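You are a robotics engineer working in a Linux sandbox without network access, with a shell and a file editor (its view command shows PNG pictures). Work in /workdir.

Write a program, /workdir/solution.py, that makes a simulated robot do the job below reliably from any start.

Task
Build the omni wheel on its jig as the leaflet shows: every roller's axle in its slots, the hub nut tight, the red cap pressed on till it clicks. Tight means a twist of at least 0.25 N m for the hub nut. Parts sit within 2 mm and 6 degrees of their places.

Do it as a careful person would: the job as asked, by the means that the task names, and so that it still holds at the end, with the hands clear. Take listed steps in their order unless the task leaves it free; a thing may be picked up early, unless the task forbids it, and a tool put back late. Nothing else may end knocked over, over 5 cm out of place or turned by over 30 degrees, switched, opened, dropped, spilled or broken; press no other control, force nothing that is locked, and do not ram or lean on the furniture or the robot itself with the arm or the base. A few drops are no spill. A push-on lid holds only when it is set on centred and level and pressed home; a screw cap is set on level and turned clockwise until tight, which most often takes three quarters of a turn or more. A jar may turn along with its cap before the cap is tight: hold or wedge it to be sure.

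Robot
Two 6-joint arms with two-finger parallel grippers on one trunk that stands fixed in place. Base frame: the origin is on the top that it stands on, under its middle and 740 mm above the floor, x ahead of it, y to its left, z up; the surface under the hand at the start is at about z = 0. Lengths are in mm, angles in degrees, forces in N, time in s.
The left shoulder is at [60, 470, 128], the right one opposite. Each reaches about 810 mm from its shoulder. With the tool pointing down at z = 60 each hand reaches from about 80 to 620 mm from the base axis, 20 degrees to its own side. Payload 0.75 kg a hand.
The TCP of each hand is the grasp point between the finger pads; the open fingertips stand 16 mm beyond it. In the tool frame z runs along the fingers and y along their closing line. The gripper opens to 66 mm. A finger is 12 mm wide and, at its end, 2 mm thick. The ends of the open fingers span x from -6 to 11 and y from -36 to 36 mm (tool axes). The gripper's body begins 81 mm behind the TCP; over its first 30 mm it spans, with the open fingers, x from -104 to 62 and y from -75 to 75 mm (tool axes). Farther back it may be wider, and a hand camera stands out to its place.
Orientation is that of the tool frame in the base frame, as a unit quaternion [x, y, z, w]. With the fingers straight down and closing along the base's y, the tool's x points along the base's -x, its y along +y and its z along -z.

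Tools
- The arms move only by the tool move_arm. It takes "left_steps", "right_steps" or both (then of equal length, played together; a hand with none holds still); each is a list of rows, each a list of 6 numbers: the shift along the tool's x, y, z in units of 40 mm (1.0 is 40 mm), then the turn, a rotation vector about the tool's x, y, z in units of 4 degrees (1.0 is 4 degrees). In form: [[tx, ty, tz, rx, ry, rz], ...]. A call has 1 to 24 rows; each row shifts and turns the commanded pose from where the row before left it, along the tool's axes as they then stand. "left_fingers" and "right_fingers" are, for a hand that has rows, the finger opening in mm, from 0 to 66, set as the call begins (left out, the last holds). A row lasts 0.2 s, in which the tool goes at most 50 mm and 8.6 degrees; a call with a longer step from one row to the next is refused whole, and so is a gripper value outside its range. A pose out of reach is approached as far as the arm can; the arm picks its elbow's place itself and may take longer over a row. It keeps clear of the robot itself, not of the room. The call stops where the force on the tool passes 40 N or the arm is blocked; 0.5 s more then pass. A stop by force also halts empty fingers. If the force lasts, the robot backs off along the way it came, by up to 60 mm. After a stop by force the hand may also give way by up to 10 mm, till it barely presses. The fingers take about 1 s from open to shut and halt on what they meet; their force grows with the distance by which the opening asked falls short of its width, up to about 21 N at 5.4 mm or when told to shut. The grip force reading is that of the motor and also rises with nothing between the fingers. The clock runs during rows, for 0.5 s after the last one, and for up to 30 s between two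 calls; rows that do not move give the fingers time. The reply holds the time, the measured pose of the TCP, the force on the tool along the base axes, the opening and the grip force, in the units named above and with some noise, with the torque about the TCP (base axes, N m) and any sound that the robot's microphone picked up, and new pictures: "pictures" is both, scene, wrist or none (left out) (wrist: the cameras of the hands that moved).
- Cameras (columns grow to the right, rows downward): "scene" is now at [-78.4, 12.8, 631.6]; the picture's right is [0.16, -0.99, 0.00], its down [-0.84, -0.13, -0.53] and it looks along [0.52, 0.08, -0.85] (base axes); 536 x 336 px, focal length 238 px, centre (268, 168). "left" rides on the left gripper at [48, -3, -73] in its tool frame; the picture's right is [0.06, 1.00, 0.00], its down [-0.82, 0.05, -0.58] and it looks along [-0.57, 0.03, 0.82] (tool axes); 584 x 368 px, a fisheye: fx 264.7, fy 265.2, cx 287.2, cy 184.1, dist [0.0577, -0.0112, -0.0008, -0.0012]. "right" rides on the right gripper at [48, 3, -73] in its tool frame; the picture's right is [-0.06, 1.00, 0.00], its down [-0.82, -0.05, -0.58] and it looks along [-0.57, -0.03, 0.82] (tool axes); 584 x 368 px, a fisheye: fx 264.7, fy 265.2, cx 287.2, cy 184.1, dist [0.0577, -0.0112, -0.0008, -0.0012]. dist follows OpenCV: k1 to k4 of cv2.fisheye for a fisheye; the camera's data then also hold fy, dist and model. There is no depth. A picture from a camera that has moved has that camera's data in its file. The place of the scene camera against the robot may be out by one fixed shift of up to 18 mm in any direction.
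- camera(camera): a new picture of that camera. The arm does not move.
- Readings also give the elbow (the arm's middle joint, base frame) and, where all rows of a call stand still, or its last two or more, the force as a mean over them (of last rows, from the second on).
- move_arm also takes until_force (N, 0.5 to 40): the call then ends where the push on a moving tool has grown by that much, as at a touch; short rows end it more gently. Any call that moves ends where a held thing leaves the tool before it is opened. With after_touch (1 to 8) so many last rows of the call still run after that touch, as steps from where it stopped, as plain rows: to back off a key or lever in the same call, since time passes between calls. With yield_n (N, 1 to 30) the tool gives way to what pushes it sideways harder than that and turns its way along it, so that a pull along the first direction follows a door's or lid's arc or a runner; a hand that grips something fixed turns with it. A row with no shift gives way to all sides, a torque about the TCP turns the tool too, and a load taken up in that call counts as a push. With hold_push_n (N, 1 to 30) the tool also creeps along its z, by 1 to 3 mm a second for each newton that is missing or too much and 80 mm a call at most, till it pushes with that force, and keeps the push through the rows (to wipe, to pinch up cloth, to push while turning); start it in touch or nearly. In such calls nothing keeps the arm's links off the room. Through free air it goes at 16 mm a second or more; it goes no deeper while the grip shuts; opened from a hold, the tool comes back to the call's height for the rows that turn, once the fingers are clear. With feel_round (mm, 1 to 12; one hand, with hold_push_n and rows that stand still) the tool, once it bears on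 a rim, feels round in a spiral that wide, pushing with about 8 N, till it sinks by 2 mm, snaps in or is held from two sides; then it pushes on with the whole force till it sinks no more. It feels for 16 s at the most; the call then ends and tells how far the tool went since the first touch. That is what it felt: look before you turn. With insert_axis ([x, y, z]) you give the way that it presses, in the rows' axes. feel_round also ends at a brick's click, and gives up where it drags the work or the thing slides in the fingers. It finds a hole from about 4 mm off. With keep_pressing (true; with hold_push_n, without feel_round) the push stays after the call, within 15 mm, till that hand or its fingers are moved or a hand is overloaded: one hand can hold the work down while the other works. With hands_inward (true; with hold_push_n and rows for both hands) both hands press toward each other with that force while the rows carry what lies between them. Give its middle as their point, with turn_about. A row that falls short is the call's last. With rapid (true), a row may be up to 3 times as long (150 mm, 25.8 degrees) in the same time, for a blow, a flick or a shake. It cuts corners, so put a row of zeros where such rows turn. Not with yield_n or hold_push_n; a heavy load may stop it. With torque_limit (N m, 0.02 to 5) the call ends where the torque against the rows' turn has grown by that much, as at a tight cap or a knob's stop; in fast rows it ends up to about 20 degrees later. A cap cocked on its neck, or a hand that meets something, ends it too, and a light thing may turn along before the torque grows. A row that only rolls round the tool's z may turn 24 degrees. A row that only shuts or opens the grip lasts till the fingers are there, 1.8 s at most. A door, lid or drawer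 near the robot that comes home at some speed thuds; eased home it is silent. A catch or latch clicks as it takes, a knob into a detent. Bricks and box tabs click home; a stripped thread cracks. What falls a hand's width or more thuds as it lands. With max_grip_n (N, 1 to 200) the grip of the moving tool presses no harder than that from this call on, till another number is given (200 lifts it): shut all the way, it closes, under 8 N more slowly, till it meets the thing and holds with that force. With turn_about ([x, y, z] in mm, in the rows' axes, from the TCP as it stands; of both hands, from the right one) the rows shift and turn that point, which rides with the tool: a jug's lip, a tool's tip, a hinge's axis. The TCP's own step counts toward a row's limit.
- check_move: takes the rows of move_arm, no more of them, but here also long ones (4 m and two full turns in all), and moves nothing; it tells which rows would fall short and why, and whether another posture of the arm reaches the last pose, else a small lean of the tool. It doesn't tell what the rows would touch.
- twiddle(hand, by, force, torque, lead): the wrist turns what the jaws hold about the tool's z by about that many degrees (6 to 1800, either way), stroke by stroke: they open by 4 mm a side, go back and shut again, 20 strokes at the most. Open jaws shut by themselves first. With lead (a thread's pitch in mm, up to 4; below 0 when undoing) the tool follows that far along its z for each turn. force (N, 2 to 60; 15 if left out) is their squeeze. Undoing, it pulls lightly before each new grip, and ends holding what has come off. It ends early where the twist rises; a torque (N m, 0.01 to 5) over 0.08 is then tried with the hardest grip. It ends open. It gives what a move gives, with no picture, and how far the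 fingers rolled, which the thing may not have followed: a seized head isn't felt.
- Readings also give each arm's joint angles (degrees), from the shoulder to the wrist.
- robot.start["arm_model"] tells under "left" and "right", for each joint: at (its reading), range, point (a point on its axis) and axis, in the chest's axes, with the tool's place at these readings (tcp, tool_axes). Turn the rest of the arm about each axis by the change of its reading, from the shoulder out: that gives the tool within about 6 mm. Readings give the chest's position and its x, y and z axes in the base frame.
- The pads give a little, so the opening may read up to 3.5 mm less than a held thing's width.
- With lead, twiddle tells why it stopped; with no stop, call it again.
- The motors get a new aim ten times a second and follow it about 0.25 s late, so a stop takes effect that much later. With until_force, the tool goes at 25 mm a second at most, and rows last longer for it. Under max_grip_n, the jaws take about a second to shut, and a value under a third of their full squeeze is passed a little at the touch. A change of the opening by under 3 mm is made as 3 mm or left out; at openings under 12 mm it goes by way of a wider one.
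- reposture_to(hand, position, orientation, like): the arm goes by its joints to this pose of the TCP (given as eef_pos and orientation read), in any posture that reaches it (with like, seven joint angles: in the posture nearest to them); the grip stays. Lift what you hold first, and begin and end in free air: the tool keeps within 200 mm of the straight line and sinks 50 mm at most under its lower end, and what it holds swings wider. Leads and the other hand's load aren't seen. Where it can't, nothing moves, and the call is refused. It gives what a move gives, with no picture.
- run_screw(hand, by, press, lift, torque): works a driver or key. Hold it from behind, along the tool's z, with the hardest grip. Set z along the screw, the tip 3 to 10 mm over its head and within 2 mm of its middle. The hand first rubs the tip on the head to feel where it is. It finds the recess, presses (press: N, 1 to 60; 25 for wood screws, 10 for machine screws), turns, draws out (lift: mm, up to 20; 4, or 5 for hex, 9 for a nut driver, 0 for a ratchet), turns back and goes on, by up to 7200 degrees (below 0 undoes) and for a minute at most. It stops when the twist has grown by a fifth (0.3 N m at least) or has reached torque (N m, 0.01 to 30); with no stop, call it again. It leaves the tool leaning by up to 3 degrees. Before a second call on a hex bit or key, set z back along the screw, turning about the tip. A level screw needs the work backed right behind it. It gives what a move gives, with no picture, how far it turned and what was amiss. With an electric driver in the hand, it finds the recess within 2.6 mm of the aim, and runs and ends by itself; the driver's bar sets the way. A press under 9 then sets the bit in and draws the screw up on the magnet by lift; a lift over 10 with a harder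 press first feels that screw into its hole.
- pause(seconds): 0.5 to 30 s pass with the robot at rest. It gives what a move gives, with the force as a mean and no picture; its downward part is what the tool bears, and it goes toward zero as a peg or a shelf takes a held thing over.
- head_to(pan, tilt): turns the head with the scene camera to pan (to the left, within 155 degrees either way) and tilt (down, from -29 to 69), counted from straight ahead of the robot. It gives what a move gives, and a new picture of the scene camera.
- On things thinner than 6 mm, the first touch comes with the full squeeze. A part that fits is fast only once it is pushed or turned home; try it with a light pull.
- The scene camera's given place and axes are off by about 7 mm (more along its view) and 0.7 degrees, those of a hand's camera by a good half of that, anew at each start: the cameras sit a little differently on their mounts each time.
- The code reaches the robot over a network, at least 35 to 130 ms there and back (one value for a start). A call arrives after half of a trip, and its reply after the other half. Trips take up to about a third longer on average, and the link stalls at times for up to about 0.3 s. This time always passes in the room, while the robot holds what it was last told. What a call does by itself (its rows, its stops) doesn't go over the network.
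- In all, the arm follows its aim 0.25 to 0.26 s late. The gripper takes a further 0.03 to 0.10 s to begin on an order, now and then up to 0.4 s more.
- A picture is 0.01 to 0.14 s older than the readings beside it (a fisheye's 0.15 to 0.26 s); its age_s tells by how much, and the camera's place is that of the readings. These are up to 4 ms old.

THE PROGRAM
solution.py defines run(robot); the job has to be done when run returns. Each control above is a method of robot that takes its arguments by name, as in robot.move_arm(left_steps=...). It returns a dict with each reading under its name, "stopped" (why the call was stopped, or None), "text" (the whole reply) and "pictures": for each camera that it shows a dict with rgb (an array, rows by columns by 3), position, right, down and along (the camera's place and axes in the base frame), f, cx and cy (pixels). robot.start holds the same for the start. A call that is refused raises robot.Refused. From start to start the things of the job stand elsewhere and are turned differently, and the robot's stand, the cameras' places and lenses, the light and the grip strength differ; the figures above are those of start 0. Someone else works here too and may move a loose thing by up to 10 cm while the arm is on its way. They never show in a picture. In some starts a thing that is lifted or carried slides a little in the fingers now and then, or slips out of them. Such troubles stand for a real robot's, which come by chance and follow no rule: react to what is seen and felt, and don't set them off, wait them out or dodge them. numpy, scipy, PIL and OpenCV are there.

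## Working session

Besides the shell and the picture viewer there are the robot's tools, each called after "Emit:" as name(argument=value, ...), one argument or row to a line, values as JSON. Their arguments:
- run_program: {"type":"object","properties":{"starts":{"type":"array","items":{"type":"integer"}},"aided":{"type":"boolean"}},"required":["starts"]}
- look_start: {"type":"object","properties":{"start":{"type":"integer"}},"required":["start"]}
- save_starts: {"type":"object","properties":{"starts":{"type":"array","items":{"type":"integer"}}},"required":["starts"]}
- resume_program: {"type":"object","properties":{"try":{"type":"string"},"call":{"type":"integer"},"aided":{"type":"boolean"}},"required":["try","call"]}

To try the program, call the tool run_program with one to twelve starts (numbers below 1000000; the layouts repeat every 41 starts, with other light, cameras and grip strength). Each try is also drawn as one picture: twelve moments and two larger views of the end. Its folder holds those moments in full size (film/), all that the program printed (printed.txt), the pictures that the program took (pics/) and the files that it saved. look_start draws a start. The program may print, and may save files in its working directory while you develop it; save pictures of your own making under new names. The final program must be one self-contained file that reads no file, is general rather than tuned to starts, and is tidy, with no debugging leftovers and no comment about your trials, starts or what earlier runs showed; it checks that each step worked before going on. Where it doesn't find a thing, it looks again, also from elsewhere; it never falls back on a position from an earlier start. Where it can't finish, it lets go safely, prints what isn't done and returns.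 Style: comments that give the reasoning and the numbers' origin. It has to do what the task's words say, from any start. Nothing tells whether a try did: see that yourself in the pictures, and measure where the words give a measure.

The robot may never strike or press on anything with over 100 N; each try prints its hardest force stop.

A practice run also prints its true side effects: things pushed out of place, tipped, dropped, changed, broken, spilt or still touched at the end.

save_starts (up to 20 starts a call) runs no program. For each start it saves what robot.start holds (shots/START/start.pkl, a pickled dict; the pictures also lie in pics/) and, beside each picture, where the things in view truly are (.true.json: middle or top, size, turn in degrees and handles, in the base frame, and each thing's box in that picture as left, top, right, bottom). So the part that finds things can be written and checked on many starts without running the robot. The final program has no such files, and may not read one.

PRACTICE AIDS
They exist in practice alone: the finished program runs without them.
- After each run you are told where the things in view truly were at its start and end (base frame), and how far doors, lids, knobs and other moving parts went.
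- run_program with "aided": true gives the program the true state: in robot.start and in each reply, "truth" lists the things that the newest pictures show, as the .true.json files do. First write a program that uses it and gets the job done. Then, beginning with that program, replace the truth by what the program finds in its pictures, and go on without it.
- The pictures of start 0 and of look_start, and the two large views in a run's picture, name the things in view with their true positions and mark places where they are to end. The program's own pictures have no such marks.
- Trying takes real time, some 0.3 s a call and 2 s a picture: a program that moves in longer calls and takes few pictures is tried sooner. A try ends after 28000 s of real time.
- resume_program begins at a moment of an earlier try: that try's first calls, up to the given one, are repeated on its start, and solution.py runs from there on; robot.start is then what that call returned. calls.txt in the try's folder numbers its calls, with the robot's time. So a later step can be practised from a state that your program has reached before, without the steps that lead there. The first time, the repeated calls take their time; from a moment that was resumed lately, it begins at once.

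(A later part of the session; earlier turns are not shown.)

```bash
cd /workdir && cat src/s6_job.py | tail -n +331
```

```text
    # ----- building parts in -----

    def enter(self, arm, seat, gate):
        """Bring the part in the hand through a gate, so high over its seat (a pose on the wheel)."""
        def over_seat():
            return (arm.tool @ arm.held)[2, 3] - (wheel @ seat)[2, 3]

        wheel = self.hub
        # The measured miss is a few tenths of a mm; later tries feel about by a little more.
        for aside in ((0, 0), (0, 0), (.7, .7), (-.7, -.7), (.7, -.7), (-.7, .7)):
            def goal(height):
                return arm.swung(pose(*aside, gate - 1) @ wheel @ seat @ inv(arm.held), height - gate + 1, arm.held[:3, 3])

            if not gate + 2.5 < over_seat() < gate + 6:
                arm.glide(goal(gate + 4.5), 4)
            wheel = self.sight(arm)
            arm.settle(goal(np.clip(over_seat(), gate + 3, gate + 6)), (.5, .5, 2, .6, .6, .8), arm.held[:3, 3])
            arm.sink((wheel @ seat)[2, 3] + gate - 4, arm.held[:3, 3])
            self.calibration.loosen()
            if over_seat() < gate - 2:
                return wheel
        raise Trouble(f'the {arm.load.kind} does not go in')

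    def lower(self, arm, goal):
        """Let a part that is guided now straight down, till it is home or sticks."""
        def left():
            return (arm.tool @ arm.held)[2, 3] - goal[2, 3]

        while left() > 1:
            before = left()
            step = min(before + .5, 8)
            arm.glide(raised(goal, before - step) @ inv(arm.held), 2.5, free=False)
            if before - left() < step / 3:
                break

    def press(self, arm, floor):
        """Push straight down till the cap clicks, or the fingertips are at floor. The soft joints give
        about 1.2 N for each mm that the command goes on; the robot would break off at 40 N. They also
        let the fingers drift outward, which would cock the cap, so the command steers against that."""
        start = apply(arm.tool, FINGERTIP)
        for _ in range(45):
            tip = apply(arm.tool, FINGERTIP)
            if arm.clicked or np.linalg.norm(arm.reply[arm.side + '_force']) > 36 or tip[2] < floor:
                break
            arm.send([arm.inverse(pose(*np.clip(.6 * (start - tip)[:2], -1, 1), -1.5) @ arm.forward(arm.aim))])
        self.clicked = arm.clicked

    def press_on_top(self, arm):
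        """Where the cap slid in the grip before it clicked: press on it with both fingertips."""
        arm.clicked = False
        top = self.hub @ pose(z=CAP_SEAT + 15.5)
        goal = pose(*top[:3, 3], rz=heading(arm.tool @ pose(ry=180))) @ pose(ry=180) @ pose(*-FINGERTIP)
        arm.glide(arm.swung(goal, 6), 5, fingers=5)
        arm.settle(arm.swung(goal, 6), (.7, .7, 2, 1, 1, 30))
        arm.sink(top[2, 3])
        self.press(arm, CAP_SEAT + 9.5)
        arm.relax()
        arm.glide(raised(arm.tool, 25), 5)
        arm.set_fingers(OPEN)

    def build_in(self, arm, way):
        """Put the part in the hand into its seat, and look whether it is there."""
        thing, seat, self.aimed = arm.load, way.place.pose @ way.turn, way.place
        self.travel(arm, raised(self.hub @ seat, CLEAR[thing.kind]) @ inv(arm.held))
        self.sight(arm)
        arm.clicked = self.inspected = False
        for gate in GATES[thing.kind]:
            wheel = self.enter(arm, seat, gate)
        if thing.kind == 'cap':
            self.press(arm, NUT_SEAT + 12.5)    # should the fingers slide on it, they stop over the nut
        else:
            self.lower(arm, wheel @ seat)
        self.leave(arm)
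        self.calibration.loosen()
        self.table.built.append(way.place)
        self.aimed = None
        fit = self.measure(arm, [way.place])[0]
        if not seated(fit, way.place):
            self.inspect(arm, [way.place])

    # ----- checking -----

    def measure(self, arm, seats):
        """Take a picture, and fit the part at each of these seats, in the wheel's frame."""
        picture, seat = arm.look(), seats[0]
        wheel = self.see_wheel(arm, picture, blockers=[(seat.shape, self.hub @ seat.pose, 1.5)], without=seat)
        wheel, fits = self.hub if wheel is None else wheel, []
        for seat in seats:
            blockers = [(self.table.wheel(seat), wheel, .3)]
            doubt = np.where(np.array(LOOKS[seat.kind].doubt) < 1, .01, (2, 2, 3, 3, 4, 4))

            def best(shifts):
                return max((picture.fit(seat.shape, wheel @ seat.pose @ pose(0, *shift), doubt, (3, 2, 1.5, 1, .8), blockers)
                            for shift in shifts), key=lambda fit: fit.score)

            fit = best([(0, 0), (0, 3), (0, 6)])
            if fit.score < .7:                  # a roller may lie beside its slots, another part stick high up
                shifts = ([(y, 6) for y in (-10, -5, 5, 10)] if seat.kind == 'roller'
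                          else [(0, z) for z in range(-4, CLEAR[seat.kind] - 20, 4)])
                fit = max(fit, best(shifts), key=lambda fit: fit.score)
            fit.pose = inv(wheel) @ fit.pose
            fits.append(fit)
        return fits

    def inspect(self, arm, seats):
        """Look at parts from up to four sides. One that no view shows in its seat is loose again."""
        views = {seat: [] for seat in seats}
        for yaw in (70, -70, 0, 150):
            self.over_wheel(arm, seats[0].pose[2, 3] + 110, yaw)
            for seat, fit in zip(list(views), self.measure(arm, list(views))):
                views[seat].append(fit)
                if seated(fit, seat) and fit.score > max(fit.score for fit in views[seat]) - .1:
                    del views[seat]
            if not views:
                return
        for seat, fits in views.items():
            self.table.built.remove(seat)
            fit = max(fits, key=lambda fit: fit.score * (fit.count > 50))
            if fit.score > .7:
                self.table.things.append(Thing(seat.kind, self.hub @ fit.pose))
        raise Trouble(f'a {seats[0].kind} is not in its seat')

    def search_wheel(self, arm, kind):
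        """Look for a lost part on top of the wheel."""
        top = max([HUB_TOP] + [part.pose[2, 3] + LOOKS[part.kind].plane for part in self.table.built
                               if part.kind in ('middle', 'cover')])
        for yaw in (0, 80, -80):
            self.over_wheel(arm, top + 135, yaw)
            picture, blockers = self.look_round(arm), [(self.table.wheel(), self.hub, -1)]
            seeds = [T for base in range(int(top) - 24, int(top) + 25, 12) for T in candidates(picture, kind, 6, blockers, base)]
            fits = [fit for fit in recognise(picture, kind, seeds, blockers)
                    if fit.score > .8 and apart(fit.pose, self.hub) < 75 and all(
                        np.linalg.norm((fit.pose - self.hub @ part.pose)[:3, 3]) > 15
                        for part in self.table.built if part.kind == kind)]
            if self.table.merge(kind, fits[:1], picture):
                return

    # ----- the nut -----

    def tighten(self, seat):
        """Turn the nut down, stroke by stroke with the wrist's roll."""
        arm, tip = self.near_arm, np.array([0, 0, FINGERTIP[2]])

        def grasp():
            x, y, z = (self.hub @ seat.pose)[:3, 3]
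            return downward(x, y, z + 3.5 + tip[2], heading(arm.tool @ pose(ry=180)))

        self.over_wheel(arm, seat.pose[2, 3] + 60, 0)
        arm.glide(raised(grasp(), 15), 8, fingers=52)
        arm.glide(grasp(), 4)
        drag = 0.                               # the wrist's own friction, which shows in the twist
        for _ in range(12):                     # six turns take seven or eight strokes
            drag = max(drag, arm.roll(-160 - arm.q[5]))
            fit = self.measure(arm, [seat])[0]
            if fit.score < .55 or apart(fit.pose, seat.pose) > 2.5:
                arm.glide(raised(arm.tool, 40), 5)
                return self.inspect(arm, [seat])
            seat.pose = pose(z=fit.pose[2, 3])
            arm.settle(grasp(), (.5, .5, 1.2, .6, .6, 30), tip)
            arm.set_fingers(0)
            # The nut's height is sure to about 1 mm; till there it runs freely. From its seat on the
            # twist grows by about 0.05 N m a degree. 0.4 leaves a good margin over the 0.25 asked
            # for; weak fingers slip before that, and then bear the same twist step after step.
            free = (seat.pose[2, 3] - NUT_SEAT - 1) / THREAD_PITCH * 360
            twists, firm = [arm.roll(np.clip(free, 0, 160 - arm.q[5])) - drag], False
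            while arm.q[5] < 157 and not firm:
                twists.append(arm.roll(6 if twists[-1] < .12 else 2.5) - drag)
                firm = twists[-1] > .4 or len(twists) > 8 and min(twists[-8:]) > .27
            arm.set_fingers(52)                 # while it still twists: the wrist's spring would undo the nut
            self.calibration.loosen()
            if firm and seat.pose[2, 3] < NUT_SEAT + 2.5:
                self.tight = True
                arm.glide(raised(arm.tool, 40), 5)
                return
        raise Trouble('the nut does not get tight')

    # ----- the order of things -----

    def fetch(self, things, seats):
        """Take one of the things and build it in, or else lay it where that is easier."""
        choice = self.choose(things, seats)
        if choice is None:
            thing = min(things, key=lambda thing: thing.failures)
            thing.failures += 1
            (self.drag if thing.kind == 'roller' and thing.failures % 2 == 0 else self.peek)(thing)
            raise Trouble(f'no {thing.kind} could be reached')
        arm, grip, way = choice
        way.place.failures += 1                 # till it is shown otherwise
        if self.take(arm, grip, way):
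            arm.load.failures -= 1
            way = easiest(arm, self.room(), seats, arm.held, grip.after, self.hub, RELAY + 2)
            if way is NO_WAY:
                self.set_down(arm)
            else:
                self.build_in(arm, way)

    def search(self, kind):
        """Look for a missing part: over the table, nearer arm first, and on the wheel."""
        for arm in sorted(self.arms, key=lambda arm: arm is not self.busy):
            if not self.table.of(kind):
                self.survey(arm)
        self.surveys += 1
        if not self.table.of(kind):
            self.search_wheel(self.near_arm, kind)
        if not self.table.of(kind):
            raise Trouble(f'no {kind} is to be seen')

    def recover(self):
        """After trouble: get the hand clear, and lay down what it holds."""
        arm, seat, self.aimed, self.inspected = self.busy, self.aimed, None, False
        if arm is None:
            return
        arm.relax()
        if arm.load and arm.set_fingers(0)[arm.side + '_grip_width'] < EMPTY:
            arm.load = None
        if arm.load:
            self.lift_off(arm)
        elif arm.squeezing:
            arm.set_fingers(min(arm.opening + 12, OPEN))
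        far = np.clip(170 - arm.tool[2, 3], 20, 60)
        arm.glide(pose(*far * way_out(self.room(), arm.tool, arm.opening)) @ arm.tool, 6)
        if arm.load:
            arm.load.failures += 1
            with suppress(Trouble):             # one that does not show is set down as it was last seen
                self.see_load(arm, arm.look())
            self.set_down(arm)
        elif seat and apart(arm.tool, self.hub @ seat.pose) < 50:
            self.table.built.append(seat)       # it may well have fallen into its seat
            self.inspect(arm, [seat])
        else:
            self.look_round(arm)

    def step(self):
        """Do the next thing that the wheel needs. Gives False when there is none."""
        built = self.table.built
        done = [all(seat in built for seat in seats) for _, seats in self.stages] + [False]
        now = done.index(False)
        below = self.stages[now - 1][1]
        free = [seat for _, seats in self.stages[now:now + 1] for seat in seats if seat not in built]
        kind = self.wanted
        # Nothing but the next rollers may lie where the wheel grows.
        in_the_way = [thing for thing in self.table.of(*self.loose) if apart(thing.pose, self.hub) < NEAR_WHEEL
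                      and thing.failures < 4 and not thing.kind == kind == 'roller']
        if not self.surveys:
            self.begin()
        elif in_the_way:
            self.fetch(in_the_way[:1], [])
        elif kind in ('middle', 'cover') and not self.inspected:
            plates = self.table.of(kind) or [Thing(kind, self.hub)]
            self.inspect(min(self.arms, key=lambda arm: np.linalg.norm(arm.shoulder - plates[0].pose[:3, 3])), below)
            self.inspected = True
        elif kind == 'cap' and not self.tight:
            self.tighten(below[0])
        elif kind and self.table.of(kind):
            self.fetch(self.table.of(kind), free)
        elif kind:
            self.search(kind)
        elif not self.clicked:
            self.over_wheel(self.near_arm, CAP_SEAT + 60, 0)
            self.measure(self.near_arm, below)
            self.press_on_top(self.near_arm)
            self.inspect(self.near_arm, below)
            if not self.clicked:
                raise Trouble('the cap does not click')
        else:
            return False
        return True

    def work(self):
        """Step on till the wheel is done. After trouble, tidy up and go on from what is seen."""
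        troubled, setbacks, most = False, 0, 0
        for _ in range(120):                    # an untroubled job takes about 20 steps
            try:
                if troubled:
                    self.recover()
                troubled = False
                if setbacks > 8 or not self.step():
                    break
            except (Trouble, self.robot.Refused) as trouble:
                print(trouble)
                troubled, setbacks = True, setbacks + 1
                if setbacks > 11:
                    break
            if len(self.table.built) > most:
                most, setbacks = len(self.table.built), 0

    def finish(self):
        """Get the hands clear, and tell what is not done."""
        try:
            arm = self.busy
            if arm and arm.load:                # no spot was found for it: down till it rests, wherever that is
                arm.sink(LOOKS[arm.load.kind].rest, arm.held[:3, 3])
                self.leave(arm)
            if arm:
                self.park(arm)
        except (Trouble, self.robot.Refused) as trouble:
            print(trouble)
        undone = [name for name, seats in self.stages if not all(seat in self.table.built for seat in seats)]
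        undone += ['tightening the nut'] * (not self.tight) + ['pressing the cap home'] * (not self.clicked)
        print('Not done: ' + ', '.join(undone) if undone else 'The wheel is built.')


def seated(fit, seat):
    """Whether a fit shows a part in its seat. Where an axle has missed its slot, the roller's end and
    a plate on it are 5.5 mm too high; the fits of seated parts come out 1.3 mm high, give or take 1."""
    x, y, z, rx, ry, rz = twist(inv(seat.pose) @ fit.pose)
    rim = z + seat.shape.radius * np.radians(np.hypot(rx, ry))
    return fit.score > .6 and fit.count > 50 and np.hypot(x, y) < 2.5 and -4 < z and rim < 3.8 and abs(rz) < 5


def run(robot):
    job = Job(robot)
    job.work()
    job.finish()
```

```bash
cd /workdir && cat src/s3_arm.py
```

```text
# ---------------------------------------------------------------------------------------------
# The arms
# ---------------------------------------------------------------------------------------------

SIDES = ('left', 'right')
OPEN = 66.
EMPTY = 8.                  # an opening narrower than any grip
HOVER = 8.                  # the hand is aimed this far over a grasp: a move may end 3 mm too low


class Calibration:
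    """A Kalman filter for what the readings don't tell.

    For each arm: six joint offsets, the sag of three joints under their load, and the camera's
    error on its mount (six numbers). Then the hub's x, y and heading, which both arms see.
    """

    def __init__(self):
        self.forget()

    def forget(self):
        arm = [1, 1, 1, 2, 2, 2] + [.5, .5, 1] + [3, 3, 4, .3, .3, .3]      # the task's error figures
        self.state = np.zeros(33)
        self.spread = np.diag(np.array(2 * arm + [30, 30, 10]) ** 2.)

    def of(self, side):
        return self.state[15 * SIDES.index(side):][:15]

    @property
    def hub(self):
        return pose(*self.state[30:32], rz=self.state[32])

    def learn(self, misfit, noise):
        """Take in a measurement: misfit() is zero, give or take noise, at the true state."""
        before = self.state.copy()
        for _ in range(2):
            here, value = self.state.copy(), misfit()
            J = np.zeros((len(value), len(here)))
            for k, step in enumerate(np.eye(len(here)) * .01):
                self.state = here + step
                J[:, k] = (misfit() - value) * 100
            value = value + J @ (before - here)
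            weight = np.linalg.inv(J @ self.spread @ J.T + noise)
            if value @ weight @ value > 60:     # far beyond chance for six numbers: a false fit
                self.state = before
                return False
            gain = self.spread @ J.T @ weight
            self.state = before - gain @ value
        self.spread = self.spread - gain @ J @ self.spread
        return True

    def loosen(self):
        """After a touch: the hub has 3 degrees of play on its jig, and the joints shift a little."""
        self.spread += np.diag(np.array(2 * ([.04] * 6 + [0] * 9) + [.2, .2, 2]) ** 2)


class Arm:
    """One arm. Poses here are those where the tool truly is, as far as the calibration knows.

    Its joints q are: waist, the upper arm's lean from upright, the elbow's bend, forearm roll,
    wrist bend, wrist roll.
    """

    # The joints' ranges in arm_model, less a margin; the elbow stays well short of straight.
    LOWEST = np.array([-170, -85, 22, -120, 12, -170])
    HIGHEST = np.array([170, 78, 160, 120, 122, 170])
    # How far off a joint comes to rest after a small move, as measured.
    SCATTER = np.array([.07, .2, .25, .1, .13, .15])

    def __init__(self, robot, side, calibration):
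        self.robot, self.side, self.calibration = robot, side, calibration
        model = robot.start['arm_model'][side]
        shoulder, elbow, wrist = np.array(model['point'])[[1, 3, 5]]
        self.shoulder = shoulder + robot.start['chest position']
        self.links = np.linalg.norm([elbow - shoulder, wrist - elbow, model['tcp'] - wrist], axis=1)
        self.clicked = False                    # whether a click has been heard
        self.note(robot.start)
        self.mount = inv(self.forward(self.q)) @ Picture(robot.start['pictures'][side]).given
        self.aim = self.q.copy()                # the joints of the commanded pose
        self.bias = np.zeros((2, 6))            # what has been learnt on top of play()
        self.lately = np.zeros((2, 6))          # and on top of that, from the last moves at this spot
        self.lost = False                       # whether a stop has left the commanded pose unknown
        self.squeezing = False                  # whether the fingers are told to shut
        self.load = None                        # the thing in the fingers
        self.held = None                        # its pose in the tool's frame
        self.grip = None                        # and how it was taken

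    def forward(self, q):
        upper, fore, hand = self.links
        return (pose(*self.shoulder, rz=q[0]) @ pose(ry=q[1]) @ pose(z=upper, ry=q[2]) @ pose(z=fore, rz=q[3])
                @ pose(ry=q[4]) @ pose(z=hand, rz=q[5]))

    def inverse(self, T):
        upper, fore, hand = self.links
        w = T[:3, 3] - hand * T[:3, 2] - self.shoulder
        bend = np.arccos(np.clip((w @ w - upper ** 2 - fore ** 2) / (2 * upper * fore), -1, 1))
        lean = np.arctan2(np.hypot(*w[:2]), w[2]) - np.arctan2(fore * np.sin(bend), upper + fore * np.cos(bend))
        q = np.degrees([np.arctan2(w[1], w[0]), lean, bend])
        R = (rot((0, 0, q[0])) @ rot((0, q[1] + q[2], 0))).T @ T[:3, :3]
        return np.r_[q, np.degrees([np.arctan2(R[1, 2], R[0, 2]), np.arccos(np.clip(R[2, 2], -1, 1)),
                                    np.arctan2(R[2, 1], -R[2, 0])])]

    @staticmethod
    def loads(q):
        """The weight's leverage on shoulder, elbow and wrist; about 1 when stretched out level."""
        upper, fore, hand = np.sin(np.radians([q[1], q[1] + q[2], q[1] + q[2] + q[4]]))
        return np.array([(upper + fore) / 2, fore, hand])

    def offsets(self, q):
        numbers = self.calibration.of(self.side)
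        shoulder, elbow, wrist = numbers[6:9] * self.loads(q)
        return numbers[:6] + (0, shoulder, elbow, 0, wrist, 0)

    def tool_at(self, q):
        return self.forward(q + self.offsets(q))

    def joints_for(self, T):
        q = self.inverse(T)
        return q - self.offsets(q - self.offsets(q))

    @property
    def tool(self):
        return self.tool_at(self.q)

    @property
    def camera(self):
        """The camera's pose in the tool's frame."""
        return self.mount @ pose(*self.calibration.of(self.side)[9:])

    def slack(self, T):
        """How many degrees the joints have to spare at a pose; below 0 it is out of reach."""
        q = self.joints_for(T)
        return min((q - self.LOWEST).min(), (self.HIGHEST - q).min())

    def play(self, q):
        """Command less reading, for a joint that last moved down (row 0) or up (row 1). Measured
        on slow ramps; the shoulder's friction grows with its load."""
        load = self.loads(q)[0]
        return self.bias + [[-.15, -.35 - 2.7 * load, -.7, -.13, -.25, -.25],
                            [.15, .5 - 1.1 * load, 0., .13, .2, .25]]

    def note(self, reply):
        self.reply = reply
        self.q = self.inverse(placed(reply[self.side + '_eef_pos'],
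                                     Rotation.from_quat(reply[self.side + '_orientation']).as_matrix()))
        self.opening = reply[self.side + '_grip_width']
        self.clicked |= any(sound in str(reply.get('heard')) for sound in ('snap', 'click'))
        return reply

    def send(self, aims, fingers=None, **options):
        """Command a run of joint angles, one row each, or more where a row's limits ask for it."""
        rows = []
        for aim in aims:
            step = twist(inv(self.forward(self.aim)) @ self.forward(aim))
            way = abs(aim - self.aim)
            n = way[5] / 22 if not way[:5].any() else max(np.linalg.norm(step[:3]) / 45, np.linalg.norm(step[3:]) / 8)
            for q in np.linspace(self.aim, aim, int(n) + 2)[1:]:
                step = twist(inv(self.forward(self.aim)) @ self.forward(q))
                rows.append((step / (40, 40, 40, 4, 4, 4)).round(7).tolist())
                self.aim = q
        if fingers is not None:
            options[self.side + '_fingers'], self.squeezing = float(fingers), fingers < EMPTY
        for first in range(0, len(rows), 24):
            options[self.side + '_steps'] = rows[first:first + 24]
            reply = self.note(self.robot.move_arm(**options))
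            if reply['stopped'] or 'out of reach' in reply['text']:
                self.lost = True
                self.aim = self.q + self.play(self.q).mean(0)
                raise Trouble(f"the {self.side} arm was stopped: {reply['stopped'] or 'it can get no farther'}")
        return self.reply

    def follow(self, path, free=True, **options):
        """Go through a run of joint angles. Each joint is commanded beyond its goal by the play
        that its friction takes up in the direction it is going. A joint left so creeps on; so in
        free air the command at last goes back into the middle of the play."""
        start, lead, aims = self.q, self.aim - self.q, []
        if abs(path[-1] - start).max() > 3:
            self.lately *= 0
        for before, q in zip([start, *path], path):
            down, up = self.play(q) + self.lately
            lead = np.where(q > before + 1e-4, up, np.where(q < before - 1e-4, down, lead))
            aims.append(q + lead)
        if free:
            aims += [aims[-1], q + self.play(q).mean(0)]
        self.send(aims, **options)
        if free:
            for k, miss in enumerate(np.clip(q - self.q, -.5, .5)):
                rising = int(q[k] > before[k])
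                if (q[k] - start[k]) * (q[k] - before[k]) > 1e-8:
                    self.lately[rising, k] += .6 * miss
                    if abs(q[k] - start[k]) > .3:
                        self.bias[rising, k] += .1 * miss
                        self.bias[:, k] += .07 * miss
                elif q[k] == start[k] and abs(miss) > .1:       # it slid by itself: its play lies elsewhere
                    self.bias[:, k] += .4 * miss
        return self.reply

    def glide(self, goal, pace=6., **options):
        """Move straight to a pose at pace mm a row, slowing down at the end."""
        start = self.tool
        shift, turn = goal[:3, 3] - start[:3, 3], rotvec(goal[:3, :3] @ start[:3, :3].T)
        n = int(np.ceil(max(np.linalg.norm(shift) / pace, np.linalg.norm(turn) / min(pace, 5), 1)))
        shares = np.r_[np.arange(1, n) / n, 1 - .3 / n, 1]
        return self.follow([self.joints_for(placed(start[:3, 3] + s * shift, rot(s * turn) @ start[:3, :3]))
                            for s in shares], **options)

    def correction(self, goal, allowed, point):
        """The joint move that should leave the least error at a point of the tool, and the error
        now; errors count in units of allowed (x, y, z and turns, base axes). A joint that moves
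        comes to rest a little off, so it is used only where it does more good than harm."""
        def error(q):
            T = self.tool_at(q)
            return np.r_[apply(goal, point) - apply(T, point), rotvec(goal[:3, :3] @ T[:3, :3].T)] / allowed

        now = error(self.q)
        J = np.array([now - error(self.q + step) for step in np.eye(6) * .01]).T * 100
        harm = ((J * self.SCATTER) ** 2).sum(0)
        best, least = np.zeros(6), now @ now
        for choice in range(1, 64):
            used = (choice >> np.arange(6) & 1).astype(bool)
            move = np.linalg.solve(J[:, used].T @ J[:, used] + .02 * np.eye(used.sum()), J[:, used].T @ now)
            left = ((now - J[:, used] @ move) ** 2).sum() + harm[used].sum()
            if left < least:
                best, least = np.zeros(6), left
                best[used] = move
        return best, now

    def settle(self, goal, allowed, point=FINGERTIP, tries=6):
        """Work the error of a point of the tool down to what is allowed."""
        for _ in range(tries):
            move, error = self.correction(goal, np.array(allowed, float), point)
            if abs(error).max() < 1 or not move.any():
                break
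            self.follow([self.q + move])

    def lever(self, point):
        """How far a point of the tool sinks for a degree of the shoulder."""
        return np.radians(np.hypot(*(apply(self.tool, point) - self.shoulder)[:2]))

    def swung(self, T, height, point=FINGERTIP):
        """A pose as it is when the shoulder alone has raised a point of it by height."""
        q = self.joints_for(T)
        q[1] -= height / np.radians(np.hypot(*(apply(T, point) - self.shoulder)[:2]))
        return self.tool_at(q)

    def sink(self, z, point=FINGERTIP):
        """Lower a point of the tool to a height by the shoulder alone. The other joints stay
        stuck in their friction meanwhile, so it does not wander sideways."""
        left, stuck = apply(self.tool, point)[2] - z, 0
        for n in range(4):
            if left < .8 or stuck == 2:
                break
            way = max(left - 1.5, left / 2) if n == 0 else left     # the first move may overshoot
            shares = np.linspace(0, 1, int(way / 2) + 2)[1:]
            self.follow([self.q + (0, s * way / self.lever(point), 0, 0, 0, 0) for s in shares])
            before, left = left, apply(self.tool, point)[2] - z
            stuck += before - left < way / 3
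        return left

    def descend(self, goal):
        """Aim the fingertips from just above a pose, and sink to it. Gives how far they stay short."""
        depth = apply(goal, FINGERTIP)[2]
        self.glide(self.swung(goal, HOVER), 5)
        self.settle(self.swung(goal, apply(self.tool, FINGERTIP)[2] - depth), (.9, .9, 3, 1, 1, 1.5))
        return self.sink(depth)

    def advance(self, goal):
        """The same along the fingers, which takes several joints and so is less exact."""
        self.glide(goal @ pose(z=-HOVER), 5)
        self.settle(goal @ pose(z=-HOVER), (1, 1, 1, 1, 1, 1.5))
        self.glide(goal, 2)
        self.settle(goal, (1.5, 1.5, 1.5, 2, 2, 2), tries=2)
        return FINGERTIP[2] - apply(inv(goal) @ self.tool, FINGERTIP)[2]

    def relax(self):
        """Stop pressing on whatever the hand touches."""
        self.send([self.q + self.play(self.q).mean(0)])

    def roll(self, angle):
        """Turn the hand about its own axis; gives the twist that it then feels, in N m."""
        return abs(self.send([self.aim + (0, 0, 0, 0, 0, angle)])[self.side + '_wrist_torque'][2])

    def resync(self):
        """In free air: give the robot a commanded pose that is known again."""
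        T = self.forward(self.aim)
        self.note(self.robot.reposture_to(hand=self.side, position=T[:3, 3].tolist(),
                                          orientation=Rotation.from_matrix(T[:3, :3]).as_quat().tolist()))
        self.lost = False

    def set_fingers(self, opening, **options):
        return self.send([self.aim], opening, **options)

    def look(self):
        """A picture from the hand's camera, with the fingers marked as in the way."""
        data = self.robot.camera(camera=self.side)['pictures'][self.side]
        picture = Picture(data, self.tool @ self.camera)
        picture.blockers.append((jaws(self.opening), self.tool, 1.))
        return picture

    def learn_from(self, picture, fit, expected, which=range(6)):
        """Calibrate on a thing whose true pose is expected(), in those of its six numbers that count."""
        seen, which = inv(picture.camera) @ fit.pose, list(which)
        noise = fit.spread + np.diag([.4, .4, .4, .15, .15, .15]) ** 2      # what the arm model leaves over
        known = self.calibration.learn(lambda: twist(inv(expected()) @ self.tool @ self.camera @ seen)[which],
                                       noise[np.ix_(which, which)])
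        picture.move_to(self.tool @ self.camera)
        fit.pose = picture.camera @ seen
        return known

    def find_fingers(self):
        """Calibrate the camera's place on its mount, from the open fingers over the table."""
        picture, shape, tool = self.look(), jaws(self.opening), self.tool
        picture.blockers.clear()
        fits = [picture.fit(shape, picture.slide(shape, pose(*depth * picture.camera[:3, 2]) @ tool, 20),
                            (4, 4, 4, .7, .7, .7), prior=tool) for depth in range(-9, 10, 3)]

        def merit(fit):
            """A finger's hollow has edges too, but only the true ones have the bright table beside them."""
            beside = [(x, m * (self.opening / 2 - 2), 16) for x in (0, 4, 8) for m in (1, -1)]
            return fit.score + picture.colours(apply(fit.pose, beside)).mean(1).min() / 500

        best = max(fits, key=merit)
        return best.score > .6 and self.learn_from(picture, best, lambda: self.tool)
```

```bash
cd /workdir && cat ed.py && cat src/s5_plan.py && grep -h "twists" runs/033_start*/out.txt | awk '{print}' | tail -30
```

```text
def sub(path, old, new, count=1):
    s = open(path).read()
    assert old in s, (path, old)
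    open(path, 'w').write(s.replace(old, new, count))
def between(path, start, end, new):
    s = open(path).read()
    a = s.index(start); b = s.index(end, a)
    open(path, 'w').write(s[:a] + new + s[b:])
S0, S1, S2, S3, S4, S5, S6 = ['src/' + n + '.py' for n in 's0_head s1_shapes s2_fit s3_arm s4_see s5_plan s6_job'.split()]
# ---------------------------------------------------------------------------------------------
# Planning grasps and ways
# ---------------------------------------------------------------------------------------------

class Room:
    """Obstacles, made ready for many tests."""

    def __init__(self, obstacles, floor=0., askew=False, tried=()):
        self.floor = floor                      # the height of the surface under the hand
        self.askew = askew                      # whether the thing to be taken lies at a slant
        self.tried = tried                      # tool poses at which a grasp was tried before
        self.items = [(shape, inv(T), apply(T, shape.skin)) for shape, T in obstacles]
        self.low = np.array([skin.min(0) for _, _, skin in self.items])
        self.high = np.array([skin.max(0) for _, _, skin in self.items])

    def over(self, T):
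        """The pose from which the hand is aimed at a grasp."""
        return T @ pose(z=-HOVER) if self.askew else raised(T, HOVER)

    def gap(self, shape, T, limit):
        """How far a shape keeps from all obstacles, or limit if it keeps farther."""
        corners = apply(T, shape.corners)
        low, high = corners.min(0) - limit, corners.max(0) + limit
        for k in np.flatnonzero((self.low < high).all(1) & (self.high > low).all(1)):
            other, back, skin = self.items[k]
            near = skin[((skin > low) & (skin < high)).all(1)]
            limit = min(other.distance(apply(back, corners)).min(), shape.distance(apply(inv(T), near)).min(initial=limit))
        return limit

    def hand_gap(self, T, opening, limit):
        """The same for a hand; its body, far from the fingertips, is less sure of its place."""
        if min(apply(T, jaws(opening).corners)[:, 2].min() - 1.5, apply(T, BODY.corners)[:, 2].min() - 8) < self.floor:
            return 0.
        return min(self.gap(jaws(opening), T, limit), self.gap(BODY, T, limit + 3) - 3)


def downward(x, y, z, yaw=0., pitch=0., roll=0.):
    """A tool pose that points down; a pitch above 0 swings the fingers toward the camera's side."""
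    return pose(x, y, z, rz=yaw) @ pose(ry=180 + pitch) @ pose(rx=roll)


# held: the part's pose in the tool's frame; width: what the fingers shut on; before and after:
# their opening when they take the part and when they leave it; cost: what speaks against it.
Grip = namedtuple('Grip', 'held width before after cost')


def grip(depth, z, yaw, pitch, width, before, after, cost=0., x=0.):
    """A grip that has the part's point (x, 0, z) so far behind the fingertips."""
    return Grip(pose(*FINGERTIP - (0, 0, depth)) @ inv(downward(x, 0, z, yaw, pitch)), width, before, after, cost)


PITCHES = (0, 12, -12, 24, -24)
STEEP = (36, -36, -46)      # the fisheye's side of the hand can come lower than the housing's
IN_GAPS = ((0, 0), (0, 12), (0, 24), (180, -12), (180, -24))    # yaws and pitches at which a tapered finger fits
GRIPS = dict(
    # Across the barrel; with less room, where it is tight; by the axle's ends, only to move it.
    roller=[grip(6.5, 0, 0, pitch, 25, 44, 32) for pitch in PITCHES]
    + [grip(5, 0, 0, pitch, 25, 33, 32, 1.5) for pitch in PITCHES + STEEP] + [grip(5, 0, 90, 0, 50, 62, 60, 3)],
    # The plates deep between their arms, where a slide of some mm does no harm; no two of the five
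    # gaps lie opposite, so that is off centre. Else by their bosses, 2 mm over the arms.
    middle=[grip(0, 14 + abs(pitch) / 24, yaw, pitch, 43.2, 56, 52, x=6.5 - abs(pitch) / 16) for yaw, pitch in IN_GAPS]
    + [grip(0, 29.3 + abs(pitch) / 12, yaw, pitch, 39.4, 58, 52, 2.5) for pitch in PITCHES for yaw in (0, 24, 48)],
    cover=[grip(0, 2.5 + abs(pitch) / 12, yaw, pitch, 52.4, OPEN, 61, x=4.7) for yaw, pitch in IN_GAPS]
    + [grip(0, 9.7 + abs(pitch) / 12, yaw, pitch, 52.4, OPEN, 62, 2.5) for pitch in PITCHES for yaw in (0, 24, 48)],
    # These two are best held straight, for they are pushed onto the stud.
    nut=[grip(0, 2.8 + abs(pitch) / 12, 0, pitch, 38, 54, 48, abs(pitch) / 12) for pitch in PITCHES + STEEP],
    cap=[grip(0, 2.8 + abs(pitch) / 12, 0, pitch, 18, 32, 28, abs(pitch) / 6) for pitch in PITCHES + STEEP])

# Both fingertips on a point, 10 mm apart along a roller.
TOUCHES = [grip(0, 0, 90, pitch, 0, 10, 10) for pitch in (0, 20, -20)]

# Where a thing lies, in the tool's frame, for a good look at it.
VIEWS = [grip(-90, 0, 0, pitch, 0, OPEN, OPEN).held for pitch in PITCHES]

# The turns that leave a part looking the same.
FIVEFOLD, ROUND = [pose(rz=turn) for turn in FIVE], [pose(rz=turn) for turn in range(0, 360, 20)]
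SYMMETRIES = dict(roller=[pose(rz=flip) @ pose(rx=lean) for flip in (0, 180) for lean in (0, 9, -9, 16, -16, 28, -28)],
                  middle=FIVEFOLD, cover=FIVEFOLD, nut=ROUND, cap=ROUND)

# One way to have a part in the hand at a place: what it costs, and which of its turns it takes.
Way = namedtuple('Way', 'cost place turn')
NO_WAY = Way(np.inf, None, None)


def behind_mast(arm, T):
    """Whether the forearm would come within 20 mm of the mast; both are about 50 mm thick."""
    line = np.linspace(arm.shoulder, apply(T, (0, 0, -arm.links[2])), 40)
    return np.hypot(line[:, 0], line[:, 1]).min() < 70


def strain(arm, T):
    """What speaks against a tool pose: joints near their ends, a stretched arm, a leaning hand."""
    q = arm.joints_for(T)
    slack = min((q - arm.LOWEST).min(), (arm.HIGHEST - q).min())
    if slack < 4 or behind_mast(arm, T):
        return np.inf
    return .15 * max(0, 12 - slack) + .12 * max(0, 48 - q[2]) + .04 * (180 - tilt(T)) + .002 * abs(q[5] - arm.q[5])


def approach(room, T, opening):
    """The gap that a hand keeps on its way in to a pose, and the direction that it comes from:
    straight above or, where something overhangs or the thing lies askew, along its fingers."""
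    def gap(back):
        return min(room.hand_gap(pose(*far * back) @ room.over(T), opening, 8) for far in (0, 20, 60))

    up, along = np.array([0, 0, 1.]), -T[:3, 2]
    clear = -1 if room.askew else gap(up)
    return (gap(along), along) if clear < 8 and gap(along) > clear + .5 else (clear, up)


def way_out(room, T, opening):
    """The direction in which a hand gets clear soonest: straight up, unless another is far better."""
    directions = [np.array([0, 0, 1.]), -T[:3, 2], *polar(.7, range(0, 360, 45), .7)]
    gaps = [np.mean([room.hand_gap(pose(*far * way) @ T, opening, 8) for far in (5, 10, 20, 40)]) for way in directions]
    return directions[0 if gaps[0] > max(gaps) - 1.5 else np.argmax(gaps)]


def crowding(room, T, opening):
    """What speaks against bringing the hand to a pose: 0 with 8 mm to spare, 3 with 2 mm. Where a
    grasp has been tried before, something unseen may be in the way."""
    gap = room.hand_gap(T, opening, 8)
    if gap > 1:
        gap = min(gap, approach(room, T, opening)[0])
    repeats = sum(abs(twist(inv(T) @ before)).max() < 8 for before in room.tried)
    return 8 / gap - 1 + 1.5 * repeats if gap > 1 else np.inf


def easiest(arm, room, places, held, opening, frame=np.eye(4), bound=np.inf):
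    """The best way, under bound, to have a part at one of these places (things, given in frame)."""
    options = [(place, turn, frame @ place.pose @ turn @ inv(held)) for place in places for turn in SYMMETRIES[place.kind]]
    best = NO_WAY
    for cost, k in sorted((strain(arm, T), k) for k, (_, _, T) in enumerate(options)):
        if cost >= min(bound, best.cost):
            break
        place, turn, T = options[k]
        cost += crowding(room, T, opening)
        if cost < min(bound, best.cost):
            best = Way(cost, place, turn)
    return best


def ways_round(arm, end):
    """Runs of joint angles from where the arm is to end, the lowest and straightest first: a part
    that slips out should not fall far."""
    def lifted(q, height):
        tip = apply(arm.tool_at(q), FINGERTIP)
        return q - (0, max(0, height - tip[2]) / np.radians(np.hypot(*(tip - arm.shoulder)[:2])), 0, 0, 0, 0)

    detours = [(0, .5, .5)] + [(inward, share, roll) for inward in (50, -50, 100, -100, 160)
                               for share, roll in ((.5, .5), (.2, 0), (.8, 1))] + [(0, .5, 0), (0, .5, 1)]
    for height in (0, 70, 105, 140, 175, 220, 280):
        first, last = lifted(arm.q, height), lifted(end, height)
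        for inward, share, roll in detours:
            via = first + (last - first) * ([share] * 5 + [roll])
            via = arm.joints_for(pose(*polar(-inward, via[0])) @ arm.tool_at(via))
            path, corners = [arm.q], [arm.q, first, via, last, end]
            for a, b in zip(corners, corners[1:]):
                rows = int(np.ceil((abs(b - a) / (3.5, 3, 3.5, 6, 6, 7)).max()))    # about 150 mm a second
                path += list(np.linspace(a, b, rows + 1)[1:])
            if (via > arm.LOWEST).all() and (via < arm.HIGHEST).all():
                yield path


def route(arm, room, goal, opening):
    """A way to a tool pose that keeps 15 mm clear, or 7 if it must, and less only near its ends."""
    def gap(T):
        clear = room.hand_gap(T, opening, 15)
        return min(clear, room.gap(arm.load.shape, T @ arm.held, 15)) if arm.load else clear

    ends = [(T[:3, 3], gap(T)) for T in (arm.tool, goal)]
    for margin in (15, 7):
        for path in ways_round(arm, arm.joints_for(goal)):
            if all(gap(T) > min(margin, *(clear + np.linalg.norm(T[:3, 3] - at) * margin / 80 for at, clear in ends)) - 1.5
                   for T in map(arm.tool_at, path[::-3] + path)):
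                return [*path[1:-1], path[-1] + .3 * (path[-2] - path[-1]), path[-1]]
    raise Trouble(f'the {arm.side} arm has no clear way')


[497 865s]    twists 2 [0.0, 0.04] [0.0, 0.04] q6 160
[508 883s]    twists 2 [0.0, 0.02] [0.0, 0.02] q6 160
[516 897s]    twists 2 [0.05, 0.06] [0.05, 0.06] q6 160
[535 919s]    twists 16 [0.01, 0.05, 0.09] [0.0, 0.03, 0.02, 0.07, 0.05, 0.02, 0.07, 0.06, 0.07] q6 162
[597 977s]    twists 55 [0.0, 0.01, 0.06] [0.05, 0.04, 0.01, 0.08, 0.06, 0.07, 0.05, 0.08, 0.09] q6 158
[666 1041s]    twists 66 [0.01, 0.0, 0.03] [0.19, 0.17, 0.24, 0.25, 0.32, 0.41, 0.06, 0.14, 0.02] q6 161
[680 1059s]    twists 6 [0.02, 0.01, 0.23] [0.02, 0.01, 0.23, 0.25, 0.32, 0.47] q6 -146
[540 923s]    twists 2 [0.01, 0.0] [0.01, 0.0] q6 160
[549 938s]    twists 2 [0.0, 0.02] [0.0, 0.02] q6 160
[560 956s]    twists 2 [0.01, 0.04] [0.01, 0.04] q6 160
[571 973s]    twists 2 [0.01, 0.01] [0.01, 0.01] q6 160
[578 986s]    twists 2 [0.0, 0.07] [0.0, 0.07] q6 159
[635 1042s]    twists 48 [0.01, 0.02, 0.04] [0.11, 0.03, 0.07, 0.02, 0.03, 0.08, 0.11, 0.05, 0.03] q6 163
[697 1100s]    twists 58 [0.01, 0.0, 0.08] [0.1, 0.06, 0.04, 0.04, 0.16, 0.26, 0.32, 0.32, 0.18] q6 159
[704 1109s]    twists 4 [0.01, 0.03, 0.38] [0.01, 0.03, 0.38, 0.45] q6 -151
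[472 847s]    twists 2 [0.01, 0.09] [0.01, 0.09] q6 160
[482 863s]    twists 2 [0.01, 0.05] [0.01, 0.05] q6 160
[490 877s]    twists 2 [0.03, 0.03] [0.03, 0.03] q6 160
[497 890s]    twists 2 [0.01, 0.01] [0.01, 0.01] q6 160
[505 904s]    twists 4 [0.02, 0.01, 0.06] [0.02, 0.01, 0.06, 0.09] q6 162
[556 954s]    twists 46 [0.03, 0.02, 0.06] [0.05, 0.04, 0.05, 0.04, 0.05, 0.08, 0.07, 0.03, 0.05] q6 162
[608 1004s]    twists 48 [0.0, 0.01, 0.06] [0.09, 0.04, 0.05, 0.05, 0.12, 0.27, 0.34, 0.42, 0.45] q6 107
[500 841s]    twists 2 [0.02, 0.05] [0.02, 0.05] q6 160
[509 856s]    twists 2 [0.01, 0.03] [0.01, 0.03] q6 160
[520 873s]    twists 2 [0.02, 0.01] [0.02, 0.01] q6 160
[525 884s]    twists 2 [0.03, 0.04] [0.03, 0.04] q6 160
[540 904s]    twists 6 [0.03, 0.09, 0.05] [0.03, 0.09, 0.05, 0.08, 0.06, 0.04] q6 159
[595 953s]    twists 51 [0.01, 0.04, 0.07] [0.02, 0.07, 0.04, 0.05, 0.02, 0.08, 0.05, 0.09, 0.03] q6 158
[653 1004s]    twists 55 [0.01, 0.02, 0.02] [0.05, 0.06, 0.07, 0.06, 0.04, 0.03, 0.05, 0.14, 0.36] q6 158
[664 1016s]    twists 7 [0.05, 0.01, 0.19] [0.05, 0.01, 0.19, 0.29, 0.4, 0.41, 0.49] q6 -143
```

```bash
cd /workdir && cat src/s0_head.py src/s2_fit.py
```

```text
"""Build the omni wheel on its jig.

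The leaflet's order: five rollers into the hub plate, the middle plate, five rollers into that,
the cover plate, the hub nut, the red cap.

The arms' readings are several millimetres and degrees off, and an axle's slot forgives less than
2 mm. So every part has an edge model, which is fitted to the pictures of the hand cameras: that
calibrates each arm, measures how a part lies in the fingers, aims it, and checks it afterwards.

Lengths are in mm, angles in degrees; a pose is a 4 x 4 matrix.
"""
from collections import namedtuple
from contextlib import suppress
from functools import cache
from itertools import islice

import cv2
import numpy as np
from scipy.spatial import ConvexHull
from scipy.spatial.transform import Rotation


class Trouble(Exception):
    """A step did not work out."""


# ---------------------------------------------------------------------------------------------
# Poses
# ---------------------------------------------------------------------------------------------

def rot(vector):
    return cv2.Rodrigues(np.radians(np.asarray(vector, float)))[0]


def rotvec(matrix):
    return np.degrees(Rotation.from_matrix(matrix).as_rotvec())


def pose(x=0., y=0., z=0., rx=0., ry=0., rz=0.):
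    """A shift, then a turn given as a rotation vector."""
    T = np.eye(4)
    T[:3, :3], T[:3, 3] = rot((rx, ry, rz)), (x, y, z)
    return T


def placed(point, matrix):
    T = np.eye(4)
    T[:3, :3], T[:3, 3] = matrix, point
    return T


def inv(T):
    return placed(-T[:3, :3].T @ T[:3, 3], T[:3, :3].T)


def apply(T, points):
    return np.asarray(points, float) @ T[:3, :3].T + T[:3, 3]


def twist(T):
    """The six numbers that pose() makes T from."""
    return np.r_[T[:3, 3], rotvec(T[:3, :3])]


def raised(T, height):
    return pose(z=height) @ T


def heading(T):
    return np.degrees(np.arctan2(T[1, 0], T[0, 0]))


def tilt(T):
    return np.degrees(np.arccos(np.clip(T[2, 2], -1, 1)))


def apart(A, B):
    """The level distance between two poses."""
    return np.hypot(*(A[:2, 3] - B[:2, 3]))


def wrap(angle, period=360):
    return (angle + period / 2) % period - period / 2


def polar(r, angle, z=0.):
    a = np.radians(angle)
    return np.stack(np.broadcast_arrays(r * np.cos(a), r * np.sin(a), z), -1)


def level(points, z):
    points = np.array(points, float)
    return np.c_[points[:, :2], np.full(len(points), z)]


def orthonormal(columns):
    u, _, v = np.linalg.svd(np.array(columns, float).T)
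    return u @ v


# ---------------------------------------------------------------------------------------------
# Fitting a model to a picture
# ---------------------------------------------------------------------------------------------

def grain_of(image):
    """The edges' direction as a doubled angle, fading out under 4 grey levels a pixel."""
    smooth = cv2.GaussianBlur(image, (0, 0), .8)
    gx, gy = cv2.Sobel(smooth, -1, 1, 0) / 8, cv2.Sobel(smooth, -1, 0, 1) / 8
    xx, xy, yy = (gx * gx).sum(2), (gx * gy).sum(2), (gy * gy).sum(2)
    return cv2.GaussianBlur(np.dstack([xx - yy, 2 * xy]) / (xx + yy + 16)[..., None], (0, 0), 1.2)


def doubled(normals):
    return np.c_[normals[:, 0] ** 2 - normals[:, 1] ** 2, 2 * normals.prod(1)]


class Picture:
    """One picture, with the camera's pose and the known things that stand in its view."""

    GAMMA = 1.5     # undoes enough of the camera's tone curve for an edge to lie where it looks

    def __init__(self, data, camera=None):
        self.rgb = data['rgb']
        self.focal = np.array([data['f'], data.get('fy', data['f'])])
        self.centre = np.array([data['cx'], data['cy']])
        self.dist = data.get('dist')
        self.given = placed(data['position'], orthonormal([data['right'], data['down'], data['along']]))
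        self.camera = self.given if camera is None else camera
        self.blockers = []                      # (shape, pose, margin)
        self.linear = cv2.GaussianBlur(255 * (self.rgb.astype(np.float32) / 255) ** self.GAMMA, (0, 0), .6)
        self.grain = grain_of(self.linear)

    def move_to(self, camera):
        """Correct the camera's pose; the hand in the picture goes with it."""
        shift = camera @ inv(self.camera)
        self.camera, self.blockers = camera, [(shape, shift @ T, margin) for shape, T, margin in self.blockers]

    def _bend(self, angle):
        return 1 + sum(k * angle ** (2 * n + 2) for n, k in enumerate(self.dist))

    def project(self, points):
        """The pixels of points that are given in the camera's frame."""
        if self.dist is None:
            return points[..., :2] / np.maximum(points[..., 2:], 1e-6) * self.focal + self.centre
        r = np.hypot(points[..., 0], points[..., 1]) + 1e-9
        angle = np.minimum(np.arctan2(r, points[..., 2]), 1.6)
        return points[..., :2] * (angle * self._bend(angle) / r)[..., None] * self.focal + self.centre

    def pixels(self, points):
        return self.project(apply(inv(self.camera), points))

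    def rays(self, pixels):
        """Unit rays in the camera's frame."""
        m = (np.asarray(pixels, float) - self.centre) / self.focal
        r = np.linalg.norm(m, axis=-1, keepdims=True) + 1e-9
        angle = np.arctan(r)
        if self.dist is not None:
            for _ in range(8):
                angle = r / self._bend(angle)
        return np.concatenate([m * np.sin(angle) / r, np.cos(angle)], -1)

    def shows(self, points, blockers=()):
        """Which points lie in the picture and behind no known thing."""
        local = apply(inv(self.camera), points)
        u, v = self.project(local).T
        height, width = self.rgb.shape[:2]
        ok = (u > 4) & (u < width - 5) & (v > 4) & (v < height - 5)
        ok &= local[:, 2] > .55 * np.hypot(local[:, 0], local[:, 1])    # a fisheye's round frame
        for shape, T, margin in [*self.blockers, *blockers]:
            back = inv(T)
            ok[ok] = ~shape.hides(apply(back, points[ok]), apply(back, self.camera[:3, 3]), margin)
        return ok

    def colours(self, points):
        return cv2.remap(self.rgb, self.pixels(points)[None].astype(np.float32), None, cv2.INTER_LINEAR)[0] + 1.

    def visible_edges(self, shape, T, blockers=()):
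        eye = apply(inv(T), self.camera[:3, 3])
        edges = shape.edges(eye)
        edges = edges[self.shows(apply(T, edges[:, :3]), blockers)]
        sight = edges[:, :3] - eye
        sight /= np.linalg.norm(sight, axis=1, keepdims=True)
        edges = edges[abs((sight * edges[:, 3:]).sum(1)) < .95]         # not those seen end on
        return edges[~shape.hides(edges[:, :3], eye)]

    def outline(self, edges, T):
        """The pixels of edge points, and the edges' normals there."""
        pixels = self.pixels(apply(T, edges[:, :3]))
        along = self.pixels(apply(T, edges[:, :3] + .1 * edges[:, 3:])) - pixels
        return pixels, along[:, ::-1] * (-1, 1) / (np.linalg.norm(along, axis=1, keepdims=True) + 1e-12)

    def steps(self, pixels, normals, reach):
        """Along each normal: where the colour steps, and how sure (0 to 1) each step is."""
        k = np.arange(-reach - 1, reach + 1.01, .5)
        tangents = normals[:, ::-1] * (1, -1)
        grid = (pixels[:, None, None] + k[:, None] * normals[:, None, None]
                + np.array([-1.5, 0, 1.5])[:, None, None] * tangents[:, None, None])
        colour = cv2.remap(self.linear, grid.astype(np.float32).reshape(-1, len(k), 2), None, cv2.INTER_CUBIC,
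                           borderMode=cv2.BORDER_REPLICATE).reshape(len(pixels), 3, len(k), 3).mean(1)
        slope = np.linalg.norm(colour[:, 2:] - colour[:, :-2], axis=2)
        # The cameras' grain is about 1.5 grey levels in the dark and 5.5 in white.
        grey = (np.maximum(colour.mean(2)[:, 2:-2], 0) / 255 + 1e-3) ** (1 / self.GAMMA)
        noise = (1.5 + 4 * grey) * self.GAMMA * grey ** (self.GAMMA - 1)
        a, b, c = slope[:, :-2], slope[:, 1:-1], slope[:, 2:]
        peak = (b > a) & (b >= c)
        where = k[2:-2] + .25 * (a - c) / np.minimum(a - 2 * b + c, -1e-6)
        return np.where(peak, where, 0), np.where(peak, b ** 2 / (b ** 2 + (1.5 * noise) ** 2), 0)

    def match(self, shape, T, reach, blockers=()):
        """Swing a model about the camera, by up to reach pixels, to where its edges fit best.
        Gives how well they do there, and the pose."""
        edges = self.visible_edges(shape, T, blockers)
        if len(edges) < 8:
            return 0., T
        pixels, normals = self.outline(edges[::max(1, len(edges) // 300)], T)
        shifts = np.arange(-(reach // 2), reach // 2 + 1) * 2
        u, v = np.round(pixels).astype(int).T
        grain = self.grain[np.clip(v[:, None, None] + shifts[:, None], 0, self.rgb.shape[0] - 1),
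                           np.clip(u[:, None, None] + shifts, 0, self.rgb.shape[1] - 1)]
        match = np.einsum('nk,nijk->ij', doubled(normals), grain)
        row, column = np.unravel_index(match.argmax(), match.shape)
        middle = pixels.mean(0)
        swing = np.degrees(np.cross(self.rays(middle), self.rays(middle + (shifts[column], shifts[row]))))
        # Chance matches of a few edges must not count for more than true ones of many.
        return match.max() / (len(pixels) + 50), self.camera @ pose(0, 0, 0, *swing) @ inv(self.camera) @ T

    def slide(self, shape, T, reach, blockers=()):
        return self.match(shape, T, reach, blockers)[1]

    def fit(self, shape, T, doubt, widths=(4, 2.5, 1.5, 1, .8), blockers=(), prior=None):
        """Move a model from T till its edges lie on the picture's.

        doubt is the spread of the six pose numbers about prior (or T), in the model's own frame.
        Each round weighs the colour steps that lie within about its width (pixels) of an edge.
        """
        prior = T if prior is None else prior
        stiffness = np.diag(1 / np.array(doubt, float) ** 2)
        for n, width in enumerate(widths):
            if n % 2 == 0:
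                edges = self.visible_edges(shape, T, blockers)
            if len(edges) < 8:
                return Fit(prior, 0., 0, stiffness)
            pixels, normals = self.outline(edges, T)
            where, sure = self.steps(pixels, normals, np.ceil(2.5 * width))
            J = np.array([((self.pixels(apply(T @ pose(*d), edges[:, :3])) - pixels) * normals).sum(1) * 100
                          for d in np.eye(6) * .01]).T
            strain, change = twist(inv(prior) @ T), np.zeros(6)
            for _ in range(5):
                w = sure * np.exp(-.5 * ((where - (J @ change)[:, None]) / width) ** 2)
                total = w.sum(1) + 1e-9
                weight = (w * sure).sum(1) / (total + .25) / (2 * width) ** 2
                information = J.T @ (J * weight[:, None]) + stiffness
                change = np.linalg.solve(information, J.T @ (weight * (w * where).sum(1) / total) - stiffness @ strain)
            T = T @ pose(*change)
        score = (sure * (abs(where - (J @ change)[:, None]) < 1)).max(1).mean()
        return Fit(T, score, len(edges), information)


class Fit:
    """A fitted pose; score is the share of the count visible edge points that lie on an edge."""

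    def __init__(self, T, score, count, information):
        self.pose, self.score, self.count, self.spread = T, float(score), count, np.linalg.inv(information)
```

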